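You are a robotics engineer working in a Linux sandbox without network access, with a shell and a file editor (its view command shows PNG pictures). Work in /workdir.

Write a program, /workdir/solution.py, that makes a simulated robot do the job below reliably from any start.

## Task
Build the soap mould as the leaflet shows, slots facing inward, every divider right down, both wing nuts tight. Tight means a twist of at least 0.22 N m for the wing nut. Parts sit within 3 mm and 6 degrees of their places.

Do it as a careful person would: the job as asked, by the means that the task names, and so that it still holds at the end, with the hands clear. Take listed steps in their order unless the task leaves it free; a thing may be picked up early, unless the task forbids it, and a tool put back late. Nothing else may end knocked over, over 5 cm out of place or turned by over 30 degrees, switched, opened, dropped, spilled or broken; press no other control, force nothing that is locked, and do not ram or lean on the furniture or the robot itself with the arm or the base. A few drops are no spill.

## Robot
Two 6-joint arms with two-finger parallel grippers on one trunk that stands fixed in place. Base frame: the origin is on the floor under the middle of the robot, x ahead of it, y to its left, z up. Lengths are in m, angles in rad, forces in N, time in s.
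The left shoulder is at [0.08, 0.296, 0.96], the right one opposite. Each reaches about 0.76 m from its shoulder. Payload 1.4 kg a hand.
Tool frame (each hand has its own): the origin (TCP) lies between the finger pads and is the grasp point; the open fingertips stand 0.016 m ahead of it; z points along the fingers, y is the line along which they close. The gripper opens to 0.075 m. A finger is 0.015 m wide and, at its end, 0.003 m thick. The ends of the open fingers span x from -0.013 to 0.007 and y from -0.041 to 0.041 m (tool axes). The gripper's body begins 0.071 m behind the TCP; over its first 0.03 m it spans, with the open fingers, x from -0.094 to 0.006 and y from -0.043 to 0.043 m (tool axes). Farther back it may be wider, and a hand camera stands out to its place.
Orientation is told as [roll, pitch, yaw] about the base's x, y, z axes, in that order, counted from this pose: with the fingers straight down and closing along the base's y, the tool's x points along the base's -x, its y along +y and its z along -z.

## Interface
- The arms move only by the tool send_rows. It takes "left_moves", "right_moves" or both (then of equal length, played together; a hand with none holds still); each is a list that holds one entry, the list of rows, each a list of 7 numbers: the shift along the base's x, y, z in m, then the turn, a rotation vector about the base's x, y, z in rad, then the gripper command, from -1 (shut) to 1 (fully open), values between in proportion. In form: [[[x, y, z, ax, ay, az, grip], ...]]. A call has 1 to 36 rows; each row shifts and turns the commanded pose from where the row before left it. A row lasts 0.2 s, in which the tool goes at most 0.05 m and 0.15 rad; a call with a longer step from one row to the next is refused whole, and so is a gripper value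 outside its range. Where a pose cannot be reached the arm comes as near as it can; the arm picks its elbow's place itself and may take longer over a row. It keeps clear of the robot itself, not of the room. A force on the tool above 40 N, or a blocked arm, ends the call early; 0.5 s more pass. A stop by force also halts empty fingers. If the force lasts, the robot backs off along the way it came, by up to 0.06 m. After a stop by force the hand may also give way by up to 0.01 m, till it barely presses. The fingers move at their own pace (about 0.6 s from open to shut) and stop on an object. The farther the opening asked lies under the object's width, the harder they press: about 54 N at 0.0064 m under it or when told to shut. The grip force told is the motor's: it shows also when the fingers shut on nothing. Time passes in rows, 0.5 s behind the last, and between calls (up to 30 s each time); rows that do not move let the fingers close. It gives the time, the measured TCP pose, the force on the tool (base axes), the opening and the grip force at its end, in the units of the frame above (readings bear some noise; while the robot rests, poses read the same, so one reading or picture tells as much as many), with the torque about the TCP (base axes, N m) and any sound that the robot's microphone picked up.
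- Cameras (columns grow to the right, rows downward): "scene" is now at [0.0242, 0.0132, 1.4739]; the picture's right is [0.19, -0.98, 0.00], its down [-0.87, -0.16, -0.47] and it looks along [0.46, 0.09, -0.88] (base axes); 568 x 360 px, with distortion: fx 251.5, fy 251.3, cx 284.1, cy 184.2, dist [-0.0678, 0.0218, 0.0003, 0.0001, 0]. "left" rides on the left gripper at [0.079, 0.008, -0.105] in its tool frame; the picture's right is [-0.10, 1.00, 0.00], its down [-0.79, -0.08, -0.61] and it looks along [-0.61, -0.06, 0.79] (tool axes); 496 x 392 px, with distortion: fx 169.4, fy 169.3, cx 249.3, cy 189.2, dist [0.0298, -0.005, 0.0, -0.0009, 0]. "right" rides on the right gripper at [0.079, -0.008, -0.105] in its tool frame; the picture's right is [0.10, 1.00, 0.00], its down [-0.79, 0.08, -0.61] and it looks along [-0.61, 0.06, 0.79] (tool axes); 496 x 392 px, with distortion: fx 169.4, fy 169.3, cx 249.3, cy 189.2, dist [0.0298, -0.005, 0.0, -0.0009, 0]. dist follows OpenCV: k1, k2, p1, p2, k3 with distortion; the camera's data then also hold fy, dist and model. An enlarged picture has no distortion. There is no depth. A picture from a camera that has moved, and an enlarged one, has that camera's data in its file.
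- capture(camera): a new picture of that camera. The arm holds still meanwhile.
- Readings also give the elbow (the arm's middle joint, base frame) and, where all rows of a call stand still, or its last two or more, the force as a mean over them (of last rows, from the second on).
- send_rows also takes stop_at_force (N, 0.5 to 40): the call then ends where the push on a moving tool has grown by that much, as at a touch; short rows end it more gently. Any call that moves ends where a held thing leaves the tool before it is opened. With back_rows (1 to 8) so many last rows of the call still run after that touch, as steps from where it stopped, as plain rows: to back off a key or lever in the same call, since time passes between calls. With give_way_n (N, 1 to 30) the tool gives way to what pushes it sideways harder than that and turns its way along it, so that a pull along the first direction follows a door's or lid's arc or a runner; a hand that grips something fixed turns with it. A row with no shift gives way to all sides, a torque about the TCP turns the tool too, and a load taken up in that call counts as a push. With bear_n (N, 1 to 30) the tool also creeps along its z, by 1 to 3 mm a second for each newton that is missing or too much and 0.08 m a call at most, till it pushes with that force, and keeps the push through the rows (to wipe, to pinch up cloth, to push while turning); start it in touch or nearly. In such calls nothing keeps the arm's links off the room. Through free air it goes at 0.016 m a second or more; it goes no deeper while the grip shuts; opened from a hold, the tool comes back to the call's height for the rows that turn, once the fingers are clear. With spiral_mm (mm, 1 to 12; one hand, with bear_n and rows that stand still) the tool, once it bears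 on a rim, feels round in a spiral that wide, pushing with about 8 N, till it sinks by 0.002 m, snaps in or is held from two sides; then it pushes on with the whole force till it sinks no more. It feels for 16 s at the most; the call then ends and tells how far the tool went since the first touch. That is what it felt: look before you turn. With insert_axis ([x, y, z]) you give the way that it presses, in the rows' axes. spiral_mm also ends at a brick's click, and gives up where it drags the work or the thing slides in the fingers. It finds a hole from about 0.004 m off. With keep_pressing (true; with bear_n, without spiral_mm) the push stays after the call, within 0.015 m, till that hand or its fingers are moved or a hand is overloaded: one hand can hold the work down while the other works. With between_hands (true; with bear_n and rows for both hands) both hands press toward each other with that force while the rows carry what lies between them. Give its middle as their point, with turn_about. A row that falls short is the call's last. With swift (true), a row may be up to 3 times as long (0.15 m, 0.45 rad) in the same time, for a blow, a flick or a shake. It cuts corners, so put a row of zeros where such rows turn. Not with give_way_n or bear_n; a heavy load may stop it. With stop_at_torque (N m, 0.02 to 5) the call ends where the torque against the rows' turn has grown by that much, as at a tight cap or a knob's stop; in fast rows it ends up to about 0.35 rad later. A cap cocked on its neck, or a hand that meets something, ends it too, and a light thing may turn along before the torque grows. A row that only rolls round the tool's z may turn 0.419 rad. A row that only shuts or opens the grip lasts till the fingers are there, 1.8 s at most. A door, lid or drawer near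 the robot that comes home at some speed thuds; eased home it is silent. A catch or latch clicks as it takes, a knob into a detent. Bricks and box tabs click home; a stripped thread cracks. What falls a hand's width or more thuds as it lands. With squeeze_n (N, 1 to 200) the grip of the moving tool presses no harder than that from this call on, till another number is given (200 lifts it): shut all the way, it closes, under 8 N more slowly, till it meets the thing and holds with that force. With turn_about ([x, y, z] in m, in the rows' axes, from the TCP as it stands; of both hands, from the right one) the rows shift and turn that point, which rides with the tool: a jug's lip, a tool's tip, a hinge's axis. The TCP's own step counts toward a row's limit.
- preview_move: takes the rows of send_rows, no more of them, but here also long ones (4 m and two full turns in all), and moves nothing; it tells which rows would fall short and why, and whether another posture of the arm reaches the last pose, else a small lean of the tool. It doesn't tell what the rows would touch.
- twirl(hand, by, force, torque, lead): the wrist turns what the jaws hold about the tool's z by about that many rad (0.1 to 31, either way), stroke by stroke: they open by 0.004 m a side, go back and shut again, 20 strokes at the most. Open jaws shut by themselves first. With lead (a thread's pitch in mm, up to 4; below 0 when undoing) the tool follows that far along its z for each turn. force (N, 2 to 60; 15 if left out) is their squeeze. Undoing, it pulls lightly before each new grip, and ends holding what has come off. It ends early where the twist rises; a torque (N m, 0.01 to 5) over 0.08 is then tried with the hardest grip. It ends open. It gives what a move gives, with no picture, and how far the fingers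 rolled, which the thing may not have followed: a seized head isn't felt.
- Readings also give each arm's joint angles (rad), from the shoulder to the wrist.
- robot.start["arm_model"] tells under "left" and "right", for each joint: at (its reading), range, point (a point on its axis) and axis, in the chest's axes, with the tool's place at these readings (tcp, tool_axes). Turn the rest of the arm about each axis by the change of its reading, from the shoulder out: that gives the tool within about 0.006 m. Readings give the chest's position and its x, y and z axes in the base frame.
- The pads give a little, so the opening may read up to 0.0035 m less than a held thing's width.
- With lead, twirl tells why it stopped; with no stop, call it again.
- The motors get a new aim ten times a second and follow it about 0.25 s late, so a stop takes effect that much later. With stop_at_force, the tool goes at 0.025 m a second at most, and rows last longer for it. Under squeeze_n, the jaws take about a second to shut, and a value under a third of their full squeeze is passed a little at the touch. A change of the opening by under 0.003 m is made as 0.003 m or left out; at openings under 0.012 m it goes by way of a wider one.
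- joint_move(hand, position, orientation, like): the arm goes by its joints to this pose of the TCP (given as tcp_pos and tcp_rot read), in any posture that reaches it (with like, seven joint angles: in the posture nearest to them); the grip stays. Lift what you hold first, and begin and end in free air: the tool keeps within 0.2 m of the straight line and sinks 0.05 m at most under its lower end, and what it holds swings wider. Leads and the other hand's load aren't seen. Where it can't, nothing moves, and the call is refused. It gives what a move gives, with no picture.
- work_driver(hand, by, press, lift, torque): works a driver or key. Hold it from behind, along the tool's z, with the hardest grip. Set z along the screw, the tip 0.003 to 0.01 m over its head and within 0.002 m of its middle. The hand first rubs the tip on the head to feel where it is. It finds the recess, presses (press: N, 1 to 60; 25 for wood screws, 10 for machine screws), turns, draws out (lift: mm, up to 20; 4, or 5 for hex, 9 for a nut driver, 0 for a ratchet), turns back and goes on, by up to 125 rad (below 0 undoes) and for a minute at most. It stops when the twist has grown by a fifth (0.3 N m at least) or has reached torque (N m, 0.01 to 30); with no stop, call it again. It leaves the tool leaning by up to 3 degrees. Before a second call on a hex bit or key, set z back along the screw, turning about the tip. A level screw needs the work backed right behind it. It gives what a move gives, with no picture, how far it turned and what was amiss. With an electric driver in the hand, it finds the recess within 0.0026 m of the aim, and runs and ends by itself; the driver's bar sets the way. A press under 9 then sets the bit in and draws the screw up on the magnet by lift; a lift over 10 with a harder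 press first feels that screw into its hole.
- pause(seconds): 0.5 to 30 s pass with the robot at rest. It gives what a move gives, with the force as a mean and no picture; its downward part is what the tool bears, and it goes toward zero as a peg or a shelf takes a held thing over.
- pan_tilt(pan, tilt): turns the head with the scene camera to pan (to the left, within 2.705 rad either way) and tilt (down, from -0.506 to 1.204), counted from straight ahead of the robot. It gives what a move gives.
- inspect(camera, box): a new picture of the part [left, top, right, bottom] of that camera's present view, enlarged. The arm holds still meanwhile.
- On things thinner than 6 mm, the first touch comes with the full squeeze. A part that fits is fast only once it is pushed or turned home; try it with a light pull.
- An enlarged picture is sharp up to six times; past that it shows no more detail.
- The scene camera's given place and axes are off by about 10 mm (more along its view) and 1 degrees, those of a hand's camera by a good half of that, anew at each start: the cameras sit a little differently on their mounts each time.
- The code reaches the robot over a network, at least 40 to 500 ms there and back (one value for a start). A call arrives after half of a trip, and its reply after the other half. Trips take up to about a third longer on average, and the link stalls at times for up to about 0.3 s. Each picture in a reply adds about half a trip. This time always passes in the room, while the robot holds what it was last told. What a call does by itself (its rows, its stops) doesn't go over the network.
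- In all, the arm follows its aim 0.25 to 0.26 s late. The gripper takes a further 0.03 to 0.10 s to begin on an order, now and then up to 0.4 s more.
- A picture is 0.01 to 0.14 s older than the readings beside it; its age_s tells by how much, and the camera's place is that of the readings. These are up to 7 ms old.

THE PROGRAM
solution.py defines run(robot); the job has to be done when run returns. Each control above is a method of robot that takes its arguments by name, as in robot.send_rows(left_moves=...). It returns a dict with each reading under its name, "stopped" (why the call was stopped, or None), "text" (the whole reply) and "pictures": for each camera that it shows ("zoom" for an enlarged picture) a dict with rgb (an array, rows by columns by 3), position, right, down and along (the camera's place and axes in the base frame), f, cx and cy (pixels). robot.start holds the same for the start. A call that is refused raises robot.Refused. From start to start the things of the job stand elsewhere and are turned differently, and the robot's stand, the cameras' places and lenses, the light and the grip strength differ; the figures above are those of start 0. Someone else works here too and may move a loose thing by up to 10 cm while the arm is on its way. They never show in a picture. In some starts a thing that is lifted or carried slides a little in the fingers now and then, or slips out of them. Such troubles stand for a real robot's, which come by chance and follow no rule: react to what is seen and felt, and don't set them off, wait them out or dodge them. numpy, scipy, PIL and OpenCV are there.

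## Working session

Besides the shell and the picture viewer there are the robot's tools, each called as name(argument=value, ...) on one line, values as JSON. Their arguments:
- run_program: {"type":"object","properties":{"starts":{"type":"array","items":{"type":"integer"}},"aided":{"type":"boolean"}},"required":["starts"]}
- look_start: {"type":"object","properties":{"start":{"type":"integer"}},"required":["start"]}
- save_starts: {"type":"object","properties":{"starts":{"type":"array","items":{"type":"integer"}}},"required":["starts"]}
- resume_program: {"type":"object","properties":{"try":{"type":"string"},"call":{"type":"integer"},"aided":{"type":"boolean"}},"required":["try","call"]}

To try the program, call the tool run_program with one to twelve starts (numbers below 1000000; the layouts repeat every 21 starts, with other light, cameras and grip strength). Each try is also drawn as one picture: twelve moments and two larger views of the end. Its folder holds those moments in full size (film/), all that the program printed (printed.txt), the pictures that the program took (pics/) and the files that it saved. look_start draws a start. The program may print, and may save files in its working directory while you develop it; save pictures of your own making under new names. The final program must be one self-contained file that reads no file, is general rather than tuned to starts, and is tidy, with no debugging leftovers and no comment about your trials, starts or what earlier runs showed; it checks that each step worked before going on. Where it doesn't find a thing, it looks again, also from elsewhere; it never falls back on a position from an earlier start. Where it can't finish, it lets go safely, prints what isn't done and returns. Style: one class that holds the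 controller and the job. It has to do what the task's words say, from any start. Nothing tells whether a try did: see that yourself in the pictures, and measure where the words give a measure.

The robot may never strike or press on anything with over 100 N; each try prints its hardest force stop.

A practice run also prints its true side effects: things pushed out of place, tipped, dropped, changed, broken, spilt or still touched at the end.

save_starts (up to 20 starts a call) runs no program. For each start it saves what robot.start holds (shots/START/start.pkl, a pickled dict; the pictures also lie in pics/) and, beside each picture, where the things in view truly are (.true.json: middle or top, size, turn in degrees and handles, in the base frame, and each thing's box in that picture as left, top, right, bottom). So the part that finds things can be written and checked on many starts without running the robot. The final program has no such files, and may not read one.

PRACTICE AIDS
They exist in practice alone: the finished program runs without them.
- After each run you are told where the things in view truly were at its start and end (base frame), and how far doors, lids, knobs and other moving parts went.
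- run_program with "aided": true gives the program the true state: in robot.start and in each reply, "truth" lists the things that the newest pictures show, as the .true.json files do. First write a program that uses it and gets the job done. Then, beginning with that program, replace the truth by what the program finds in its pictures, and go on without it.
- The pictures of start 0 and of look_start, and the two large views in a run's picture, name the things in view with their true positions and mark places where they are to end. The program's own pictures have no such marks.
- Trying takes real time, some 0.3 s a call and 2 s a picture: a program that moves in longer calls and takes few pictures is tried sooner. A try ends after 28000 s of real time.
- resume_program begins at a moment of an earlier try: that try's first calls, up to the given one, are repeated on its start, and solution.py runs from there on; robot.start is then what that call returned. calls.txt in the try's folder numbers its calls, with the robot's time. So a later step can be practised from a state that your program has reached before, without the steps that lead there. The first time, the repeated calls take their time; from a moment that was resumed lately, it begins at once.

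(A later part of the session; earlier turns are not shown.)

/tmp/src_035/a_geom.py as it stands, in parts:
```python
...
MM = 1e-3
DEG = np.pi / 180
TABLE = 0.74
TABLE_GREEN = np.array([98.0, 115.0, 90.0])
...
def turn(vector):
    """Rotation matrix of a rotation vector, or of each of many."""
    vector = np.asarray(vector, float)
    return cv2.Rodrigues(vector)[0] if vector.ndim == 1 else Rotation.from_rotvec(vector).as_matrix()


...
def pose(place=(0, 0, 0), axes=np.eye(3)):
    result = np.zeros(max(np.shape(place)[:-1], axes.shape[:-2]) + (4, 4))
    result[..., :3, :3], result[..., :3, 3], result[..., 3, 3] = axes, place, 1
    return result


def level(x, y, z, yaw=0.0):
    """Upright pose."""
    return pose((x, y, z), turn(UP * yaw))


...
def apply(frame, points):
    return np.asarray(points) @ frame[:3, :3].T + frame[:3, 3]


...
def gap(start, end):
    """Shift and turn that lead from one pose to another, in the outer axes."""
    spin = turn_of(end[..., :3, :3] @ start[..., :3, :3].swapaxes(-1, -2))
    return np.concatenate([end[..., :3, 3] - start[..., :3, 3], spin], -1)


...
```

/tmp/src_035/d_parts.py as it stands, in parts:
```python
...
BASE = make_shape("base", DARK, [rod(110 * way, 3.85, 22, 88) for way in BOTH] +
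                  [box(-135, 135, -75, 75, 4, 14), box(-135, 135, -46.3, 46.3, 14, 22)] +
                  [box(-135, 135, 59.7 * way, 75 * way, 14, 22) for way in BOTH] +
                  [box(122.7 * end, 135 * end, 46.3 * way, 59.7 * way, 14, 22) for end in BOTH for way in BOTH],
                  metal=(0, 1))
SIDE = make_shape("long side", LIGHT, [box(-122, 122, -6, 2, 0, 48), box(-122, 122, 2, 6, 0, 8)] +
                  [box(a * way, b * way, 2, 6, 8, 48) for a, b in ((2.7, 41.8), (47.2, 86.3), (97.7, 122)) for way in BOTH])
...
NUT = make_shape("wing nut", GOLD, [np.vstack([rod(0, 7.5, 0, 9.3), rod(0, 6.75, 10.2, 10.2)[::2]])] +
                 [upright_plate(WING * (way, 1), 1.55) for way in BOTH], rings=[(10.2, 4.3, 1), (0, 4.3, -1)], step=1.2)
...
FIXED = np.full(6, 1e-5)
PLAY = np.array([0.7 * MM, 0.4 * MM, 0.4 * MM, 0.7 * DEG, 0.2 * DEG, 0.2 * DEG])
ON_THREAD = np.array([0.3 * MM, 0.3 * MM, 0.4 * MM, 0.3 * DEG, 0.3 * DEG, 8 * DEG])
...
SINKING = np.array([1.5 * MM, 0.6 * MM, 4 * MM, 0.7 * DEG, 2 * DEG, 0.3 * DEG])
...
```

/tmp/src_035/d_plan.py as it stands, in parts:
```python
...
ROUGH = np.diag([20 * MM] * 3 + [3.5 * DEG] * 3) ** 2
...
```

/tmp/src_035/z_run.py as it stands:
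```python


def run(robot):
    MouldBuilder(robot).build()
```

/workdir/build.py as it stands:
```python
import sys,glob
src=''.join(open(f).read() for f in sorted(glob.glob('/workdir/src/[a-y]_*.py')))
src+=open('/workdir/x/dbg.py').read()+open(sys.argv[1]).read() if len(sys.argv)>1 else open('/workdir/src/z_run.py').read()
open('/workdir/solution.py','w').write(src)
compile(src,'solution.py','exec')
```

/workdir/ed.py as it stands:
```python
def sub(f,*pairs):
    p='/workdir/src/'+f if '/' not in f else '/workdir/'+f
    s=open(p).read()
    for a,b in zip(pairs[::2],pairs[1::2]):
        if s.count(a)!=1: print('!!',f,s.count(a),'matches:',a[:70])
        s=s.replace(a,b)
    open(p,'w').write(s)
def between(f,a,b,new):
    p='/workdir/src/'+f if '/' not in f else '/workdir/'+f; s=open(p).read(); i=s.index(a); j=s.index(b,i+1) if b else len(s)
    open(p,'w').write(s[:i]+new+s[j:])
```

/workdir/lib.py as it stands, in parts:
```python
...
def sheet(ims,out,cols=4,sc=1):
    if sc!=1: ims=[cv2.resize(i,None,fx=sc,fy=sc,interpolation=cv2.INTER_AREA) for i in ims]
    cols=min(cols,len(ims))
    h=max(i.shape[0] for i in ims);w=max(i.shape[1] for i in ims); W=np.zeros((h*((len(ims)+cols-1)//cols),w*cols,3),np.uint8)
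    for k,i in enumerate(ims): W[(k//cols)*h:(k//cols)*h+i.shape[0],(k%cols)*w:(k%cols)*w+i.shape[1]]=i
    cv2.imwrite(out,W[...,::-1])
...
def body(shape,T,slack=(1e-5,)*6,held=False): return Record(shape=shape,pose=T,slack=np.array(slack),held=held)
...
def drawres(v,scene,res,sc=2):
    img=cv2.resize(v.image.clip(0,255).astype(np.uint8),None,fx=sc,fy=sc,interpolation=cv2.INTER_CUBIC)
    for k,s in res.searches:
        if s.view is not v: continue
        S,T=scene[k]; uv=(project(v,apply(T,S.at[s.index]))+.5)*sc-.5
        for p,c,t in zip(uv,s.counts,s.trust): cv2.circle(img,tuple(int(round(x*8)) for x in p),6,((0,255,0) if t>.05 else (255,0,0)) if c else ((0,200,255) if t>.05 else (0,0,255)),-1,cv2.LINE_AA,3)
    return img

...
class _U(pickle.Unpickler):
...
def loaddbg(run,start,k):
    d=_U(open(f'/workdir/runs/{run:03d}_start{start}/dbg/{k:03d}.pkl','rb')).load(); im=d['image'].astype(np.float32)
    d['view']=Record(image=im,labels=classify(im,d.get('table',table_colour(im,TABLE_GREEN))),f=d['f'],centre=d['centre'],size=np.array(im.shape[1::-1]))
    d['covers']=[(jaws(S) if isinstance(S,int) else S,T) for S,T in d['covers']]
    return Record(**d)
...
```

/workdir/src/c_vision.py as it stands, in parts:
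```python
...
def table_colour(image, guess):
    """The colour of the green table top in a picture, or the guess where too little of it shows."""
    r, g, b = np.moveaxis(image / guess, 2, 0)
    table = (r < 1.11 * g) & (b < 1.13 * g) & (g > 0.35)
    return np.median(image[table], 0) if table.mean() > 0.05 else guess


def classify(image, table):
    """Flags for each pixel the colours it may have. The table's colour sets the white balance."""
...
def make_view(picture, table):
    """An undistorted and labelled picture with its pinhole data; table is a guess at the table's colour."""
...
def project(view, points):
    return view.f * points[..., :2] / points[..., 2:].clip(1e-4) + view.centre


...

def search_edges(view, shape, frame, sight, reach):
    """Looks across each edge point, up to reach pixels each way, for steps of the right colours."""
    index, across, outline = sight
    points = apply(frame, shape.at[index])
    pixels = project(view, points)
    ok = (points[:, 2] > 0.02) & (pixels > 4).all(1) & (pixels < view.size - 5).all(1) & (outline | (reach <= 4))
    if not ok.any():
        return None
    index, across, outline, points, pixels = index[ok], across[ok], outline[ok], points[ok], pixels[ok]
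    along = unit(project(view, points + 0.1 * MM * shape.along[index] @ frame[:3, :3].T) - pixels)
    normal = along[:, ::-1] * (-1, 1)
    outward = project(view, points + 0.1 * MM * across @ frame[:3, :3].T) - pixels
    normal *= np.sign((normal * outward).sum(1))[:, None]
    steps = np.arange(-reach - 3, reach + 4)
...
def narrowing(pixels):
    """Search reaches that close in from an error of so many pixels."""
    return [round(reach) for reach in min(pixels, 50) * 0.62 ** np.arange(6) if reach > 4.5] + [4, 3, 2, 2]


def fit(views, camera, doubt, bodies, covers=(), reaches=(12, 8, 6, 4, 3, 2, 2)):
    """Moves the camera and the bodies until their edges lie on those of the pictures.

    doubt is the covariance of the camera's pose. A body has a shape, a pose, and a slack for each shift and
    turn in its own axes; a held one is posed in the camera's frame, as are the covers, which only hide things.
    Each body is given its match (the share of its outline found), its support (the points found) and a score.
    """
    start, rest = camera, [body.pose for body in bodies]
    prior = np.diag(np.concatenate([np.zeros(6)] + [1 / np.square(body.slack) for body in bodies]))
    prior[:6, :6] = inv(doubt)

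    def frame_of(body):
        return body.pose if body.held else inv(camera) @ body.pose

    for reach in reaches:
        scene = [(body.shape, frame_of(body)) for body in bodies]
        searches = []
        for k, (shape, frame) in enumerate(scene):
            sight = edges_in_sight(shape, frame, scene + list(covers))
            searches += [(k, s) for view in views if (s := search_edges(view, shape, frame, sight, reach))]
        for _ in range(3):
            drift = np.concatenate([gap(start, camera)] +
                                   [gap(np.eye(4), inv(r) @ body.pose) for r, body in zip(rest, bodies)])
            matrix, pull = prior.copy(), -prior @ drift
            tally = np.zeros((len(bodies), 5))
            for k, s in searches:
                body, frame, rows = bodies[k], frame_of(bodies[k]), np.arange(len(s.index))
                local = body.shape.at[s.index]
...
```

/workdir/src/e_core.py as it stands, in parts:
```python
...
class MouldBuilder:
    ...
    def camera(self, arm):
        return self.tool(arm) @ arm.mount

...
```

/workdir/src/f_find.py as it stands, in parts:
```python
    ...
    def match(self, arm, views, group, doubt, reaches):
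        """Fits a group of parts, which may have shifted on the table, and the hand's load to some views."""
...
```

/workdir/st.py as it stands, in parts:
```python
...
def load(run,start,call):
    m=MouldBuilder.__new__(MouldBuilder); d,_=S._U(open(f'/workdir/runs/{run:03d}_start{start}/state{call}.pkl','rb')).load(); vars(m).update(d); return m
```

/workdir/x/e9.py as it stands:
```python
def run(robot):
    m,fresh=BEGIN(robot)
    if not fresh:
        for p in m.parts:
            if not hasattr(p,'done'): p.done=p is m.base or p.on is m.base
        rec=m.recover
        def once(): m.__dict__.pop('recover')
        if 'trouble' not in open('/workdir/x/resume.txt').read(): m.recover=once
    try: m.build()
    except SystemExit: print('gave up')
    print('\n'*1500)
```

View /workdir/v/m.png

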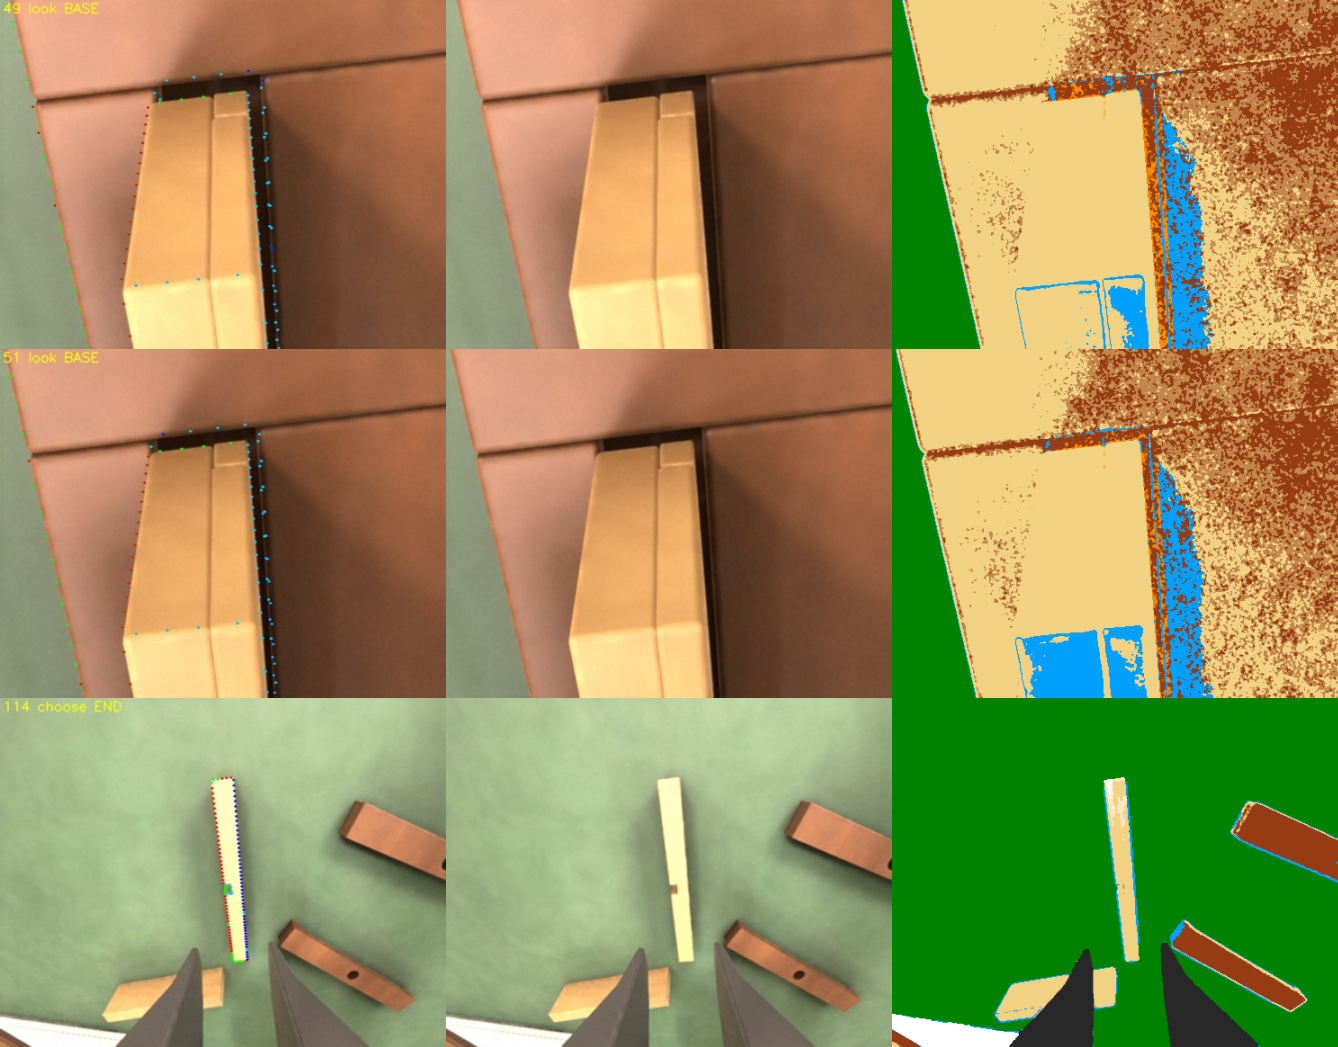

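```bash
cd /workdir && export OMP_NUM_THREADS=1 && cat > t5.py <<'E'
from lib import *
import lib,re
for st in (1,3,5,6,7,8):
    rows={'l':[],'r':[]}
    for b in open(f'runs/037_start{st}/printed.txt'):
        if re.match(r'#\d+ ',b):
            k=int(b.split()[0][1:]); d=lib._U(open(f'/workdir/runs/037_start{st}/dbg/{k:03d}.pkl','rb')).load()
            im=d['image'].astype(np.float32); t=d['table']; r,g,bl=np.moveaxis(im/t,2,0); share=((r<1.11*g)&(bl<1.13*g)&(g>.35)).mean()
            rows[b.split()[2]].append((share,t[0]/t[1],t[2]/t[1],t[1]))
    for s,side in (('l','left'),('r','right')):
        a=np.array(rows[s]); p=pickle.load(open(f'shots/{st}/start.pkl','rb'))['pictures'][side]; t=make_view(p,TABLE_GREEN).table
        print(st,s,'start',np.array([t[0]/t[1],t[2]/t[1]]).round(3).tolist(),round(t[1]),end=' ')
        for lo,hi in ((.05,.2),(.2,.5),(.5,1.1)):
            q=a[(a[:,0]>lo)&(a[:,0]<=hi)]
            if len(q): print(f'| {len(q):3d} r {q[:,1].mean():.3f}+-{q[:,1].std():.3f} b {q[:,2].mean():.3f}+-{q[:,2].std():.3f} g {q[:,3].min():.0f}-{q[:,3].max():.0f}',end=' ')
        print()
E
python3 t5.py
```

```text
1 l start [0.8360000252723694, 0.7850000262260437] 136 |  12 r 0.827+-0.017 b 0.794+-0.019 g 74-125 |  71 r 0.806+-0.013 b 0.770+-0.012 g 86-134 |  47 r 0.805+-0.010 b 0.772+-0.008 g 87-128 
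1 r start [0.8539999723434448, 0.7850000262260437] 134 |  20 r 0.865+-0.021 b 0.793+-0.021 g 58-110 |  65 r 0.821+-0.011 b 0.765+-0.008 g 77-114 |  55 r 0.823+-0.008 b 0.769+-0.007 g 79-117 
3 l start [0.8740000128746033, 0.7419999837875366] 206 |  17 r 0.915+-0.024 b 0.784+-0.024 g 146-221 |  24 r 0.879+-0.012 b 0.746+-0.012 g 151-200 |  28 r 0.877+-0.006 b 0.743+-0.007 g 135-197 
3 r start [0.8370000123977661, 0.7450000047683716] 130 |  20 r 0.847+-0.019 b 0.746+-0.014 g 99-127 |  15 r 0.841+-0.007 b 0.743+-0.002 g 106-137 |   9 r 0.839+-0.006 b 0.742+-0.010 g 94-148 
5 l start [0.8270000219345093, 0.7300000190734863] 125 |   1 r 0.834+-0.000 b 0.736+-0.000 g 73-73 |  44 r 0.843+-0.010 b 0.739+-0.009 g 92-135 |  43 r 0.835+-0.012 b 0.739+-0.013 g 95-129 
5 r start [0.8309999704360962, 0.734000027179718] 129 |   8 r 0.849+-0.015 b 0.714+-0.008 g 65-107 |  43 r 0.829+-0.007 b 0.735+-0.011 g 91-127 |  56 r 0.826+-0.009 b 0.747+-0.013 g 81-129 
6 l start [0.8500000238418579, 0.7229999899864197] 145 |   9 r 0.865+-0.018 b 0.722+-0.024 g 57-124 |  80 r 0.852+-0.010 b 0.724+-0.012 g 96-141 |  49 r 0.850+-0.009 b 0.723+-0.010 g 94-130 
6 r start [0.8199999928474426, 0.75] 148 |  33 r 0.824+-0.020 b 0.739+-0.011 g 79-121 |  41 r 0.803+-0.005 b 0.740+-0.012 g 92-133 |  64 r 0.806+-0.009 b 0.750+-0.012 g 99-137 
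7 l start [0.8259999752044678, 0.7900000214576721] 136 |  12 r 0.843+-0.012 b 0.800+-0.015 g 66-130 |  70 r 0.822+-0.010 b 0.783+-0.010 g 93-132 |  35 r 0.821+-0.009 b 0.786+-0.009 g 96-128 
7 r start [0.8019999861717224, 0.796999990940094] 133 |  19 r 0.822+-0.016 b 0.810+-0.017 g 76-112 |  57 r 0.789+-0.006 b 0.792+-0.005 g 101-128 |  45 r 0.794+-0.010 b 0.801+-0.011 g 100-159 
8 l start [0.8109999895095825, 0.796999990940094] 136 |   8 r 0.803+-0.008 b 0.796+-0.017 g 72-162 |  66 r 0.791+-0.010 b 0.793+-0.010 g 125-180 |  36 r 0.786+-0.010 b 0.785+-0.009 g 106-153 
8 r start [0.8059999942779541, 0.8069999814033508] 144 |  18 r 0.830+-0.011 b 0.821+-0.008 g 105-143 |  41 r 0.791+-0.005 b 0.787+-0.004 g 122-148 |  46 r 0.792+-0.010 b 0.790+-0.011 g 108-172 
```

```bash
cd /workdir && export OMP_NUM_THREADS=1 && cat > p1.py <<'E'
from ed import *
between('src/c_vision.py','def table_colour(','def classify(','''def table_colour(image, guess):
    """The colour of the green table top in a picture; a little of it tells only its brightness."""
    r, g, b = np.moveaxis(image / guess, 2, 0)
    table = (r < 1.11 * g) & (b < 1.13 * g) & (g > 0.35)
    if table.mean() > 0.25:
        return np.median(image[table], 0)
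    return guess * np.median(g[table]) if table.mean() > 0.05 else guess


''')
between('src/e_core.py','        if points is None:\n            return make_view','    def vantages','''        if points is None:
            picture = self.robot.capture(camera=arm.side)["pictures"][arm.side]
        else:
            size = arm.lens.size
            pixels = project(arm.lens, points).clip(0, size)
            half = size / 2 * ((np.ptp(pixels, axis=0) + 2 * rim) / size).max().clip(1 / 6, 1)
            middle = ((pixels.min(0) + pixels.max(0)) / 2).clip(half, size - half)
            corners = np.r_[middle - half, middle + half].round().astype(int).tolist()
            picture = self.robot.inspect(camera=arm.side, box=corners)["pictures"]["zoom"]
        view = make_view(picture, arm.table)
        arm.table = 0.85 * arm.table + 0.15 * view.table
        return view

''')
E
python3 p1.py; sed -n 100,112p runs/037_start3/printed.txt | cut -c1-160; cat > t6.py <<'E'
from lib import *
ims=[]
for k in (44,46,52):
    d=loaddbg(37,3,k); v=d.view; t=table_colour(v.image,np.array([.839,1,.742])*120); v.labels=classify(v.image,t); print(d.table,t)
    Bs=[body(BASE,d.camera@d.scene[0][1],FIXED),body(SIDE,d.camera@d.scene[1][1],SINKING)]; b0=Bs[1].pose.copy()
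    r=fit([v],d.camera,ROUGH/9,Bs,d.covers,narrowing(.04*v.f))
    g=gap(np.eye(4),inv(b0)@Bs[1].pose); print(k,g[:3]*1e3,g[3:]/DEG,[(b.match,b.support) for b in Bs],gap(d.camera,r.camera)[:3]*1e3,np.sqrt(np.diag(r.doubt))[12:]*np.repeat([1e3,57],3))
    ims+=[drawres(v,[(b.shape,inv(r.camera)@b.pose) for b in Bs],r,2)]
sheet(ims[:2],'v/m.png',2,0.8)
E
python3 t6.py
```

```text
#39 choose l SIDE z1.4 0.98/250 shift [ 1.9 -1.6 -0.2] fix [-3.4 -0.3 -0.1]
#40 look l SIDE z1.9 1.00/295 shift [-0.   0.3  0. ] fix [ 0.9 -0.1 -0.2]
  approach miss [ 0.3  0.5  0.3 -0.3 -0.1 -0.1] [ 1.  -0.1 -0.3]
  width 0.0116 0.012
#41 load l SIDE z1.8 0.92/254 shift [0. 0. 0.] fix [0. 0. 0.] held [ 1.4  0.1 -1.2 -0.2 -0.3  0.2]
#42 load l SIDE z1.8 0.46/153 shift [0. 0. 0.] fix [0. 0. 0.] held [-0.1 -0.2  0.1  0.   0.1  0. ]
#43 look l BASE z1.4 0.69/572 0.73/202 shift [-0.3 -3.3  0. ] fix [-0.7  0.2 -0. ] held [ 0.  -0.2  0.   0.1 -0.   0.1]
  watch [329 262 149 163 125 110 110  81  99  88  88  81  66  66  52] [ 0.47 -0.24  0.93]
#44 side r SIDE z2.1 0.72/358 0.92/287 shift [0. 0. 0.] fix [0. 0. 0.]
   change [ 0.5  0.8 -3.2  1.3  0.2 -0.3]
#45 look l BASE z6.0 0.82/447 0.63/232 shift [1.6 1.7 0.3] fix [ 0.7 -0.  -0.1] held [ 0.3 -0.5  0.3 -0.8  0.2  0.3]
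  from [-0.3 -1.1  9.9 -0.1  0.2  0. ]
#46 side r SIDE z2.3 0.73/283 0.86/319 shift [0. 0. 0.] fix [0. 0. 0.]
[102.44 120.6   90.34] [100.68 120.    89.04]
44 [1.77 0.8  1.42] [ 0.83  0.04 -0.04] [(np.float64(0.5735294117647058), np.float64(386.0)), (np.float64(0.9027027027027027), np.float64(322.0))] [-4.12 -1.32  3.57] [0.57 0.37 0.36 0.39 0.17 0.15]
[ 88.98 105.96  78.36] [ 88.93 106.    78.65]
46 [0.23 0.96 2.37] [-0.46 -0.56  0.2 ] [(np.float64(0.8646616541353384), np.float64(263.0)), (np.float64(0.6956521739130435), np.float64(321.0))] [3.79 2.59 2.23] [0.5  0.37 0.48 0.38 0.16 0.14]
[101.44 120.24  89.36] [100.68 120.    89.04]
52 [0.51 0.65 0.58] [-0.04  0.04 -0.08] [(np.float64(0.873015873015873), np.float64(268.0)), (np.float64(0.8433734939759037), np.float64(286.0))] [ 0.03 -0.31 -0.2 ] [0.55 0.41 0.51 0.4  0.18 0.15]
```

View /workdir/v/m.png

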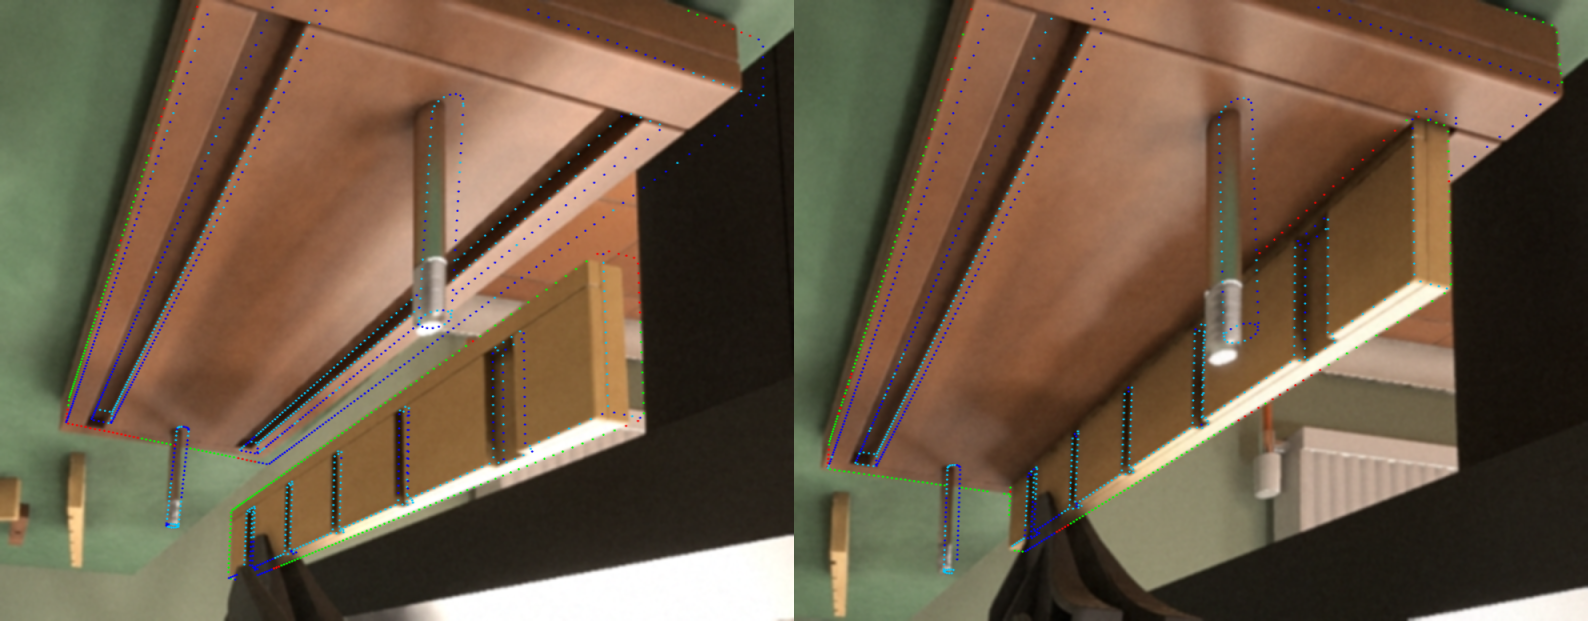

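```bash
cd /workdir && export OMP_NUM_THREADS=1 && python3 build.py x/e9.py && cat > sides.py <<'E'
from lib import *
import lib,re
def all_sides(runs=(35,37)):
    out=[]
    for run in runs:
      for f in sorted(glob.glob(f'runs/{run:03d}_start*/printed.txt')):
        st=int(re.findall(r'\d+',f)[1]); L=open(f).read().split('\n')
        e=[l for l in L if l.startswith('edge')]
        if not e: continue
        _,mid,sl=e[0].split(); floor=level(float(mid),0,TABLE,-float(sl)); first=False
        for i,b in enumerate(L):
            if b.startswith('  watch'): first=True
            if re.match(r'#\d+ side',b):
                out.append(Record(run=run,st=st,k=int(b.split()[0][1:]),first=first,floor=floor,line=b,side=b.split()[2],what=b.split()[3],next=L[i+1:i+3])); first=False
    return out
if __name__=='__main__':
    R=[]
    for s in all_sides((37,)):
        if s.first:
            d=lib._U(open(f'/workdir/runs/{s.run:03d}_start{s.st}/dbg/{s.k:03d}.pkl','rb')).load()
            prior=s.floor@inv(d['covers'][-1][1]); g=gap(np.eye(4),inv(prior)@d['camera']); 
            p=d['scene'][-1][1][:3,3]; q=apply(inv(prior)@d['camera'],p)
            R.append(np.r_[g[:3]*1e3,g[3:]/DEG,(q-p)*1e3]); print(s.st,s.k,s.side,s.what,R[-1].round(1),'up',prior[2,:3].round(1),s.line.split()[5])
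    print(np.mean(R,0),np.std(R,0))
E
python3 sides.py
```

```text
1 44 r SIDE [-15.1  -0.4  -6.3   0.    0.7   1.8  -8.6   4.   -8.2] up [-0.1  1.  -0.1] 0.45/447
1 51 l SIDE [  9.    4.5 -10.5   0.3  -0.8   0.    5.6   3.4 -12.8] up [ 0.1  1.  -0.1] 0.41/223
1 59 l SIDE [  7.8   6.9  -8.5   0.8  -0.7  -0.1   4.4   3.1 -11.4] up [ 0.1  1.  -0.1] 0.69/507
1 73 r SIDE [-2.4 -5.7 -1.9 -0.3 -0.1  0.1 -2.8 -3.7 -1. ] up [-0.1  1.  -0.1] 0.84/651
1 85 r END [-1.8 -5.4 -1.2  0.   0.   0.1 -1.6 -5.3 -1.3] up [-0.1  1.  -0.1] 0.49/301
1 97 r END [ 2.2 -5.7  4.3 -0.7  0.3  0.1  3.6 -2.4  4.6] up [-0.1  1.  -0.1] 0.72/465
1 109 l SPINE [ 0.7 -2.  -8.6 -0.6  0.1  0.   1.3  0.9 -7.4] up [ 0.1  1.  -0.1] 0.66/467
1 119 l CROSS [-5.   1.9 -7.2 -0.1  0.5  0.5 -1.8  1.2 -6. ] up [ 0.1  1.  -0.1] 0.99/183
1 129 l CROSS [-8.4  1.8  1.5  0.3  0.6  1.1 -3.2  3.3 -0.7] up [ 0.1  1.  -0.1] 0.99/175
1 141 l CROSS [-6.8  2.4 -8.4 -0.1  0.4  0.8 -3.4  1.2 -7.2] up [ 0.1  1.  -0.1] 0.24/194
1 148 r CROSS [ 3.6 -1.8  1.8  0.3  0.6  0.3  6.7 -2.4  0.1] up [-0.1  1.  -0.1] 0.00/34
1 156 l BAR [-4.5  2.7 -5.4 -0.4  0.5  0.8 -0.7  2.9 -3.5] up [ 0.1  1.  -0.1] 0.98/73
1 169 r BAR [-0.3 -1.1 -3.1  0.3 -0.2  0.  -1.2 -2.5 -4.1] up [-0.1  1.  -0.1] 1.00/66
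1 193 l NUT [-5.3  0.1 -4.5 -0.3  0.3  0.4 -2.7  2.  -4. ] up [ 0.1  1.  -0.1] 1.00/118
1 250 r NUT [-1.2 -5.4 -3.6 -0.   0.2  0.3  0.5 -6.2 -3. ] up [-0.1  1.  -0.1] 0.92/144
3 44 r SIDE [ 2.4  7.9 -1.   0.7 -0.2 -2.6 -3.1 -1.1 -1.7] up [-0.1  1.  -0.1] 0.72/358
3 75 r SIDE [-10.4   9.   -6.    0.9   0.9  -0.2  -6.2   4.   -9.7] up [-0.1  1.  -0.1] 0.56/592
3 80 l SIDE [ 5.6  2.  -0.2  0.3 -0.4 -0.3  3.5  1.4 -1.5] up [ 0.1  1.  -0.1] 0.13/318
3 88 l SIDE [ 4.3  3.8 -6.4  0.3 -0.2 -0.4  2.4  3.1 -7.5] up [ 0.1  1.  -0.1] 0.83/604
3 102 r SIDE [ 3.   0.1 -4.3 -0.2 -0.2 -0.3  1.4  1.6 -4.6] up [-0.1  1.  -0.1] 0.96/664
5 50 r SIDE [ 5.1  1.1 -5.1 -0.  -0.8 -0.4  0.8  0.3 -3.3] up [-0.1  1.  -0.1] 0.81/789
5 62 r SIDE [-9.4 -4.  -6.8 -1.1  0.   2.9 -4.9  8.2 -5.2] up [-0.1  1.  -0.1] 0.37/300
5 72 r END [ 4.4  0.3 -4.1  0.1 -0.7 -0.4  0.3 -1.  -2.6] up [-0.1  1.  -0.1] 0.47/295
5 89 l END [-1.1  0.3 -3.  -0.   0.3 -0.3 -0.3  1.1 -2.3] up [ 0.1  1.  -0.1] 0.99/190
5 101 l SPINE [ 0.1 -1.6 -1.9 -0.4 -0.4  0.1 -1.6  0.2 -2.1] up [ 0.1  1.  -0.1] 0.65/449
5 111 l CROSS [-2.2  1.  -2.2 -0.2 -0.  -0.  -2.3  2.2 -1.9] up [ 0.1  1.  -0.1] 0.97/190
5 121 l CROSS [-2.6  1.   2.3 -0.1  0.2  0.4 -0.7  2.5  1.9] up [ 0.1  1.  -0.1] 0.98/150
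5 131 l CROSS [-3.7  0.9  0.5 -0.2  0.7  0.5  0.4  2.8 -0.9] up [ 0.1  1.  -0.1] 0.91/366
5 141 r BAR [ 4.4  0.9 -4.4  0.1 -0.8 -0.3  0.4 -0.2 -2.8] up [-0.1  1.  -0.1] 0.98/91
5 158 l BAR [ 0.8  1.6 -0.4  0.2  0.2  0.1  1.9  1.  -1.3] up [ 0.1  1.  -0.1] 0.46/70
5 202 l NUT [-2.2  2.1  2.4  0.3  0.5  0.3  1.3  1.1 -0. ] up [ 0.1  1.  -0.1] 0.98/117
6 62 r SIDE [-5.5  1.7 -2.4 -0.5 -0.2  0.5 -5.7  5.4 -1. ] up [-0.1  1.  -0.1] 0.99/793
6 89 r SIDE [-1.4  7.  -7.1  0.8 -0.1 -0.1 -2.1  2.6 -8.3] up [-0.1  1.  -0.1] 0.88/594
6 101 r END [ 0.5  1.8 -4.   0.  -0.3  0.  -1.   1.6 -3.3] up [-0.1  1.  -0.1] 0.99/250
6 113 r END [-4.9  3.3 -1.4 -0.4 -0.4 -0.2 -7.   4.6  0.1] up [-0.1  1.  -0.1] 0.84/488
6 125 l SPINE [ 3.  -1.5 -1.8 -0.1  0.3 -0.   4.4 -1.  -0.9] up [ 0.1  1.  -0.1] 0.99/473
6 135 l CROSS [-3.2  0.2 -1.   0.3  0.5  0.4  0.2  0.2 -3. ] up [ 0.1  1.  -0.1] 1.00/186
6 145 l CROSS [-3.   0.4 -4.7 -0.1  0.5  0.1 -0.4  0.7 -3.3] up [ 0.1  1.  -0.1] 0.98/272
6 155 l CROSS [-3.3  0.5 -4.3 -0.1  0.8  0.1  0.5  1.  -2.3] up [ 0.1  1.  -0.1] 0.99/344
6 167 l BAR [-4.4  1.3 -6.8  0.3  0.5  0.1 -1.9 -0.6 -6.3] up [ 0.1  1.  -0.1] 0.17/53
6 181 r BAR [-0.9  2.9 -3.4  0.3 -0.3  0.1 -2.3  1.8 -3.1] up [-0.1  1.  -0.1] 0.98/95
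6 198 l NUT [-0.8  0.5 -6.1  0.   0.5  0.1  2.7  0.  -4.5] up [ 0.1  1.  -0.1] 1.00/101
6 257 r NUT [-1.1  4.7 -4.8  0.2 -0.5 -0.1 -4.4  3.5 -3.6] up [-0.1  1.  -0.1] 0.83/52
7 40 r SIDE [ 2.7 -1.3 -2.6  0.2 -0.2 -0.4  0.8 -1.3 -3.6] up [-0.1  1.  -0.3] 1.00/696
7 52 r SIDE [-1.3  0.5 -3.   0.1 -0.3 -0.3 -3.2 -1.  -2.5] up [-0.1  1.  -0.1] 0.24/536
7 64 r END [ 2.2  0.1 -3.3  0.  -0.2 -0.1  1.  -0.4 -2.9] up [-0.1  1.  -0.1] 0.87/295
7 76 r END [ 3.   0.4 -2.3 -0.6 -0.2 -0.1  1.9  2.8 -0.9] up [-0.1  1.  -0.1] 0.94/369
7 88 l SPINE [-0.9 -2.4 -3.1 -0.3 -0.2  0.1 -1.8 -1.1 -3.1] up [ 0.1  1.  -0.1] 0.64/452
7 100 l CROSS [-5.6  1.7 -4.2 -0.   0.5  0.5 -2.3  0.9 -3. ] up [ 0.1  1.  -0.1] 0.10/101
7 110 l CROSS [-7.3  2.2 -0.9 -0.   0.8  0.7 -1.5  2.4 -1. ] up [ 0.1  1.  -0.1] 0.93/256
7 120 l CROSS [-6.8  1.6 -3.9 -0.4  0.6  0.6 -2.9  2.4 -2. ] up [ 0.1  1.  -0.1] 0.80/262
7 130 l BAR [-4.5  1.5 -0.7  0.2  0.6  0.5 -0.3  0.7 -1.2] up [ 0.1  1.  -0.1] 0.96/87
7 142 r BAR [ 2.1  0.9 -0.6  0.1 -0.6 -0.1 -0.7  0.5 -2.3] up [-0.1  1.  -0.1] 1.00/92
7 166 l NUT [-4.1 -0.9 -0.2  0.1  0.1  0.3 -2.7 -1.2 -0.3] up [ 0.1  1.  -0.1] 1.00/114
7 218 r NUT [ 1.8  1.   0.2  0.1 -0.4 -0.3 -1.2  1.3 -1.4] up [-0.1  1.  -0.1] 0.98/149
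8 51 r SIDE [ 0.1  4.1 -2.  -0.2 -0.1 -0.3 -1.1  5.6 -1.9] up [-0.1  1.  -0.1] 0.93/732
8 61 r SIDE [-0.3  0.  -5.8 -0.2 -0.1 -0.2 -1.3  0.5 -5.2] up [-0.1  1.  -0.1] 0.12/555
8 66 l SIDE [  2.3   9.   -6.3   1.2  -0.7   1.3   2.3   1.7 -10.2] up [ 0.1  1.  -0.1] 0.85/215
8 74 r END [-3.4  1.5 -2.1 -0.2 -0.   0.3 -3.2  3.4 -1.6] up [-0.1  1.  -0.1] 1.00/195
8 91 r END [-3.   4.  -3.5 -0.5 -0.1  0.  -3.2  6.6 -2.5] up [-0.1  1.  -0.1] 0.85/461
8 103 l SPINE [-0.9 -1.5 -3.1  0.4 -0.2  0.5 -1.  -2.2 -3.3] up [ 0.1  1.  -0.1] 1.00/352
8 113 l CROSS [-2.4  0.7 -1.1  0.2  0.1 -0.1 -2.1 -0.1 -1.3] up [ 0.1  1.  -0.1] 0.70/176
8 123 l CROSS [-3.2  0.8 -2.9 -0.1  0.3  0.  -1.7  1.2 -2.1] up [ 0.1  1.  -0.1] 0.89/255
8 133 l CROSS [-3.8  0.6 -1.7 -0.4  0.3 -0.1 -2.3  2.4 -0.3] up [ 0.1  1.  -0.1] 0.96/300
8 143 l BAR [-3.2  1.2  1.4  0.5  0.5  0.1 -0.9 -0.6 -0.6] up [ 0.1  1.  -0.1] 1.00/58
8 158 r BAR [ 0.5  3.3 -3.9 -0.1 -0.4 -0.1 -1.7  3.9 -4.8] up [-0.1  1.  -0.1] 0.98/92
8 168 l NUT [-4.8 -1.6 -4.6  0.   0.2  0.4 -3.1 -2.8 -4.2] up [ 0.1  1.  -0.1] 0.97/118
8 210 l NUT [-2.3 -0.2 -2.9  0.1 -0.4  0.6 -3.2 -2.6 -4.4] up [ 0.1  1.  -0.1] 0.42/100
[-1.43  1.01 -3.13  0.02  0.04  0.15 -0.93  1.02 -3.2 ] [4.23 2.97 2.87 0.38 0.44 0.62 2.8  2.58 2.99]
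```

```bash
cd /workdir && export OMP_NUM_THREADS=1 && cat > p1.py <<'E'
from ed import *
sub('src/c_vision.py','def search_edges(view, shape, frame, sight, reach):','def search_edges(view, shape, frame, sight, reach, inner_too):','(outline | (reach <= 4))','(outline | inner_too)',
'covers=(), reaches=(12, 8, 6, 4, 3, 2, 2)):','covers=(), reaches=(12, 8, 6, 4, 3, 2, 2), close=4):',
'''    Each body is given''','''    Only outlines are sought until the reach is down to close.
    Each body is given''',
'search_edges(view, shape, frame, sight, reach))]','search_edges(view, shape, frame, sight, reach, reach <= close))]')
E
python3 p1.py; cat > t7.py <<'E'
import sys,time
from sides import *
S=[s for s in all_sides((37,)) if s.first or s.what=='SIDE'][int(sys.argv[1])::2]
def slack(shape,last): return SINKING if last else FIXED if shape is BASE else ON_THREAD if shape is NUT else PLAY
W=np.diag([3.5*MM]*3+[.5*DEG]*3)**2
out=[]
for s in S:
    d=loaddbg(s.run,s.st,s.k); v=d.view; prior=s.floor@inv(d.covers[-1][1])
    ch=np.array([float(x) for x in s.next[0].split('[')[1].split(']')[0].split()]); C=pose(ch[:3]*MM,turn(ch[3:]*DEG))
    res=[]
    for doubt,reach,close in ((ROUGH/9,.04,4),(W,.025,4),(W,.025,12),(W,.025,99),(W,.015,99)):
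        Bs=[body(sh,d.camera@T,slack(sh,i==len(d.scene)-1)) for i,(sh,T) in enumerate(d.scene)]; Bs[-1].pose=Bs[-1].pose@inv(C); b0=Bs[-1].pose.copy()
        r=fit([v],prior,doubt,Bs,d.covers,narrowing(reach*v.f),close); g=gap(np.eye(4),inv(b0)@Bs[-1].pose)
        res.append((sum(b.score for b in Bs),g[2]*1e3,g[4]/DEG))
    best=max(r[0] for r in res); out.append(res)
    print(s.st,s.k,s.what,int(s.first),' | '.join(f'{r[0]-best:5.0f} {r[1]:5.1f} {r[2]:4.1f}' for r in res),round(best),flush=True)
pickle.dump(out,open(f'v/t7_{sys.argv[1]}.pkl','wb'))
E
(python3 t7.py 0 > v/a0.txt & python3 t7.py 1 > v/a1.txt; wait); cat v/a0.txt v/a1.txt | sort -k3,3 -k1,1n -k2,2n | grep -v "CROSS\|NUT" | awk '$4==1 || NR%3==0'; python3 - <<'E'
import pickle,numpy as np
a=np.array(sum([pickle.load(open(f'/workdir/v/t7_{k}.pkl','rb')) for k in (0,1)],[])); b=a[:,:,0].argmax(1); best=a[np.arange(len(a)),b]
print(len(a),(a[:,:,0]-best[:,:1]).mean(0).round(1),(np.abs(a[:,:,1]-best[:,1:2])>1).sum(0))
E
```

```text
1 156 BAR 1   -12   1.0 -0.4 |    -6   0.9 -0.3 |     0   0.9 -0.3 |     0   0.9 -0.3 |   -51   0.7 -0.1 621
1 169 BAR 1    -1   0.5  0.1 |    -1   0.5  0.1 |     0   0.5  0.1 |     0   0.5  0.1 |  -534  -0.5  0.0 604
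5 141 BAR 1    -0   1.0  0.1 |    -0   1.0  0.2 |     0   1.0  0.2 |     0   1.0  0.2 |    -2   1.0  0.2 582
5 158 BAR 1     0   2.1  0.6 |    -1   2.1  0.6 |    -1   2.1  0.6 |    -1   2.1  0.6 |    -0   2.1  0.6 513
6 167 BAR 1     0   1.7  0.2 |    -5   1.7  0.2 |  -342   0.6  0.3 |  -342   0.6  0.3 |  -431   0.2  0.2 596
6 181 BAR 1     0   1.0 -0.4 |    -6   1.0 -0.4 |    -4   0.9 -0.4 |    -4   0.9 -0.4 |    -6   1.0 -0.4 650
7 130 BAR 1     0   1.7  0.2 |    -1   1.7  0.3 |    -1   1.7  0.3 |    -1   1.7  0.3 |    -1   1.7  0.3 557
7 142 BAR 1    -0   1.5  0.2 |    -2   1.5  0.2 |    -2   1.5  0.2 |    -2   1.5  0.2 |     0   1.5  0.2 568
8 143 BAR 1    -7   0.3 -0.3 |    -3   0.3 -0.3 |    -1   0.3 -0.3 |    -1   0.3 -0.3 |     0   0.3 -0.3 590
8 158 BAR 1    -1   1.9 -0.2 |    -1   1.8 -0.2 |     0   1.8 -0.2 |     0   1.8 -0.2 |  -146   1.4 -0.1 543
1 85 END 1     0  -0.4  0.2 |    -1  -0.4  0.2 |    -1  -0.4  0.2 |    -1  -0.4  0.2 |  -108  -4.1  0.2 572
1 97 END 1    -2   0.7 -0.1 |     0   0.8 -0.1 |    -0   0.8 -0.1 |    -0   0.8 -0.1 |    -0   0.8 -0.1 586
5 72 END 1     0   0.5  0.1 |    -2   0.5  0.1 |    -2   0.5  0.1 |    -2   0.5  0.1 |    -2   0.5  0.1 526
5 89 END 1     0  -1.3 -2.4 |    -1  -1.3 -2.4 |    -0  -1.3 -2.4 |    -0  -1.3 -2.4 |    -0  -1.3 -2.4 503
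6 101 END 1     0   0.2  0.5 |    -1   0.2  0.5 |    -1   0.2  0.5 |    -1   0.2  0.5 |    -1   0.2  0.5 491
6 113 END 1     0   0.1 -0.2 |    -0   0.1 -0.1 |  -618  -1.8  0.8 |  -618  -1.8  0.8 |  -664  -2.8  1.3 598
7 64 END 1     0  -0.3  1.2 |    -1  -0.3  1.2 |    -0  -0.3  1.2 |    -0  -0.3  1.2 |    -1  -0.3  1.2 567
7 76 END 1    -0  -1.3 -1.1 |     0  -1.3 -1.1 |    -0  -1.3 -1.1 |    -0  -1.3 -1.1 |    -0  -1.3 -1.1 456
8 74 END 1     0   0.6  0.8 |    -1   0.6  0.8 |    -1   0.6  0.8 |    -1   0.6  0.8 |    -1   0.6  0.8 492
8 91 END 1    -2   0.5 -0.2 |    -1   0.5 -0.2 |    -1   0.5 -0.2 |    -1   0.5 -0.2 |     0   0.5 -0.2 563
1 44 SIDE 1  -435   0.6  0.4 |   -75  -0.6  0.5 |     0  -0.4  0.6 |     0  -0.4  0.6 |  -124   0.6  0.9 557
1 49 SIDE 0  -332   0.6 -0.3 |  -349   0.1  0.1 |     0   1.7  1.0 |     0   1.7  1.0 |  -335  -0.1  0.1 362
1 51 SIDE 1  -255   1.9 -0.3 |    -2   0.1  0.1 |    -0   0.2  0.1 |    -0   0.2  0.1 |     0   0.2  0.1 399
1 59 SIDE 1  -217   2.2  0.7 |  -247   2.3  0.5 |     0   0.9  0.4 |     0   0.9  0.4 |    -1   0.9  0.4 457
1 64 SIDE 0   -48  -2.0  0.8 |   -50  -2.0  0.8 |     0  -0.3  0.1 |     0  -0.3  0.1 |   -55  -1.8  0.7 110
1 73 SIDE 1     0   1.4 -0.0 |    -2   1.5 -0.0 |    -1   1.5 -0.0 |    -1   1.5 -0.0 |    -1   1.5 -0.0 677
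1 75 SIDE 0    -0   1.3 -0.4 |     0   1.3 -0.4 |   -14   1.4 -0.4 |   -14   1.4 -0.4 |   -17   1.4 -0.4 493
3 44 SIDE 1  -607  -3.2  0.2 |  -609  -4.4  0.7 |     0  -0.0  0.2 |     0  -0.0  0.2 |    -1  -0.0  0.2 681
3 50 SIDE 0  -221  -0.1 -0.1 |  -222  -0.1 -0.1 |     0  -3.2  0.6 |     0  -3.2  0.6 |  -227  -1.8  0.0 367
3 56 SIDE 0  -147   0.3 -0.7 |  -149   0.4 -0.7 |     0  -0.8 -0.6 |     0  -0.8 -0.6 |  -162  -0.8 -0.4 297
3 62 SIDE 0   -39   0.4 -0.8 |   -38   0.6 -0.8 |     0  -2.0 -0.2 |     0  -2.0 -0.2 |   -58  -1.1 -0.5 209
3 75 SIDE 1  -157  -3.3  2.7 |  -471  -6.6  1.5 |     0  -1.1  0.3 |     0  -1.1  0.3 |    -0  -1.1  0.3 399
3 78 SIDE 0  -200   1.9 -0.9 |  -194   1.7 -0.8 |     0   0.5 -0.3 |     0   0.5 -0.3 |  -197   1.0 -0.4 386
3 80 SIDE 1  -145  -1.0  1.9 |  -200   0.9  2.5 |     0   3.8  0.1 |     0   3.8  0.1 |  -148   4.1  0.7 224
3 88 SIDE 1  -392   4.4  2.1 |  -331   2.8  0.3 |     0  -0.2  0.1 |     0  -0.2  0.1 |  -150  -0.0  0.3 599
3 93 SIDE 0   -58   0.7  0.2 |   -60   0.7  0.4 |     0  -3.5 -0.4 |     0  -3.5 -0.4 |   -42  -0.1 -0.1 46
3 102 SIDE 1     0  -1.4  2.5 |   -11  -1.2  2.5 |    -3  -1.3  2.5 |    -3  -1.3  2.5 |   -53  -0.3  1.8 462
3 104 SIDE 0     0  -7.7  0.3 |    -1  -7.7  0.3 |   -69   0.5  0.4 |   -69   0.5  0.4 |   -59   0.3  0.5 508
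5 50 SIDE 1     0  -0.2 -2.1 |    -1  -0.2 -2.1 |    -1  -0.2 -2.1 |    -1  -0.2 -2.1 |   -11  -0.2 -2.1 507
5 54 SIDE 0    -0   0.1  0.1 |     0   0.1  0.1 |    -1   0.1  0.1 |    -1   0.1  0.1 |    -1   0.1  0.1 454
5 62 SIDE 1  -231   9.5 -0.8 |   -98  -2.9  0.4 |     0   1.5 -0.1 |     0   1.5 -0.1 |   -99  -2.9  0.4 470
5 65 SIDE 0    -1  -2.8 -1.7 |    -1  -2.8 -1.7 |     0  -2.6 -1.7 |     0  -2.6 -1.7 |    -0  -2.6 -1.7 303
6 62 SIDE 1    -0   0.7 -0.3 |     0   0.7 -0.3 |  -536  -7.9  0.4 |  -536  -7.9  0.4 |  -570  -3.0 -0.4 657
6 64 SIDE 0   -85   1.2  0.2 |   -89   1.2  0.2 |     0   1.0  0.2 |     0   1.0  0.2 |   -97   1.2  0.2 417
6 69 SIDE 0     0   0.3 -0.1 |    -0   0.3 -0.1 |    -0   0.3 -0.1 |    -0   0.3 -0.1 |    -0   0.3 -0.1 439
6 89 SIDE 1  -106   1.9  0.4 |  -257   0.9  1.0 |     0  -0.1  0.6 |     0  -0.1  0.6 |    -8  -0.1  0.6 726
6 91 SIDE 0    -1  -2.1  0.2 |   -71  -0.8  0.2 |    -1  -2.1  0.2 |    -1  -2.1  0.2 |     0  -2.1  0.2 434
7 40 SIDE 1    -2  -1.0  0.7 |     0  -1.0  0.7 |    -6  -1.3  0.9 |    -6  -1.3  0.9 |    -4  -1.3  0.9 511
7 44 SIDE 0    -0  -0.3  0.2 |    -0  -0.3  0.2 |    -0  -0.3  0.2 |    -0  -0.3  0.2 |     0  -0.3  0.2 468
7 52 SIDE 1     0  -1.4 -0.9 |    -1  -1.4 -0.9 |    -1  -1.4 -0.9 |    -1  -1.4 -0.9 |    -1  -1.4 -0.9 545
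7 56 SIDE 0    -0   0.4 -0.2 |     0   0.4 -0.2 |    -3   0.4 -0.2 |    -3   0.4 -0.2 |    -3   0.5 -0.2 353
8 51 SIDE 1     0  -0.3  0.1 |    -1  -0.3  0.1 |    -0  -0.3  0.1 |    -0  -0.3  0.1 |  -406   1.8 -1.0 530
8 55 SIDE 0    -0  -0.5  0.1 |    -0  -0.5  0.1 |     0  -0.5  0.1 |     0  -0.5  0.1 |    -0  -0.5  0.1 445
8 61 SIDE 1     0   1.0  0.3 |  -189   0.6  0.4 |  -189   0.6  0.4 |  -189   0.6  0.4 |  -188   0.6  0.4 546
8 64 SIDE 0    -2   0.9 -0.2 |     0   0.9 -0.2 |    -1   0.9 -0.2 |    -1   0.9 -0.2 |  -116   1.2 -0.1 313
8 66 SIDE 1  -188  -0.0  0.2 |     0  -0.9 -0.2 |    -0  -0.9 -0.2 |    -0  -0.9 -0.2 |    -1  -0.9 -0.2 449
1 109 SPINE 1     0   0.9 -0.8 |    -1   0.9 -0.8 |    -2   0.9 -0.8 |    -2   0.9 -0.8 |  -537   1.9 -1.2 739
5 101 SPINE 1     0   0.5  0.3 |    -2   0.6  0.3 |    -2   0.6  0.3 |    -2   0.6  0.3 |    -2   0.6  0.3 678
6 125 SPINE 1    -1  -0.3  0.0 |     0  -0.3  0.0 |    -4  -0.1 -0.1 |    -4  -0.1 -0.1 |  -370  -1.6 -0.1 734
7 88 SPINE 1    -1   0.4  0.5 |     0   0.4  0.5 |    -0   0.4  0.5 |    -0   0.4  0.5 |   -82   0.8  0.6 585
8 103 SPINE 1    -1   3.6  1.0 |     0   3.7  1.0 |  -173   3.0  1.1 |  -173   3.0  1.1 |  -175   3.0  1.1 631
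125 [ -60.7  -55.   -21.9  -22.  -100.1] [29 29  4  4 28]
```

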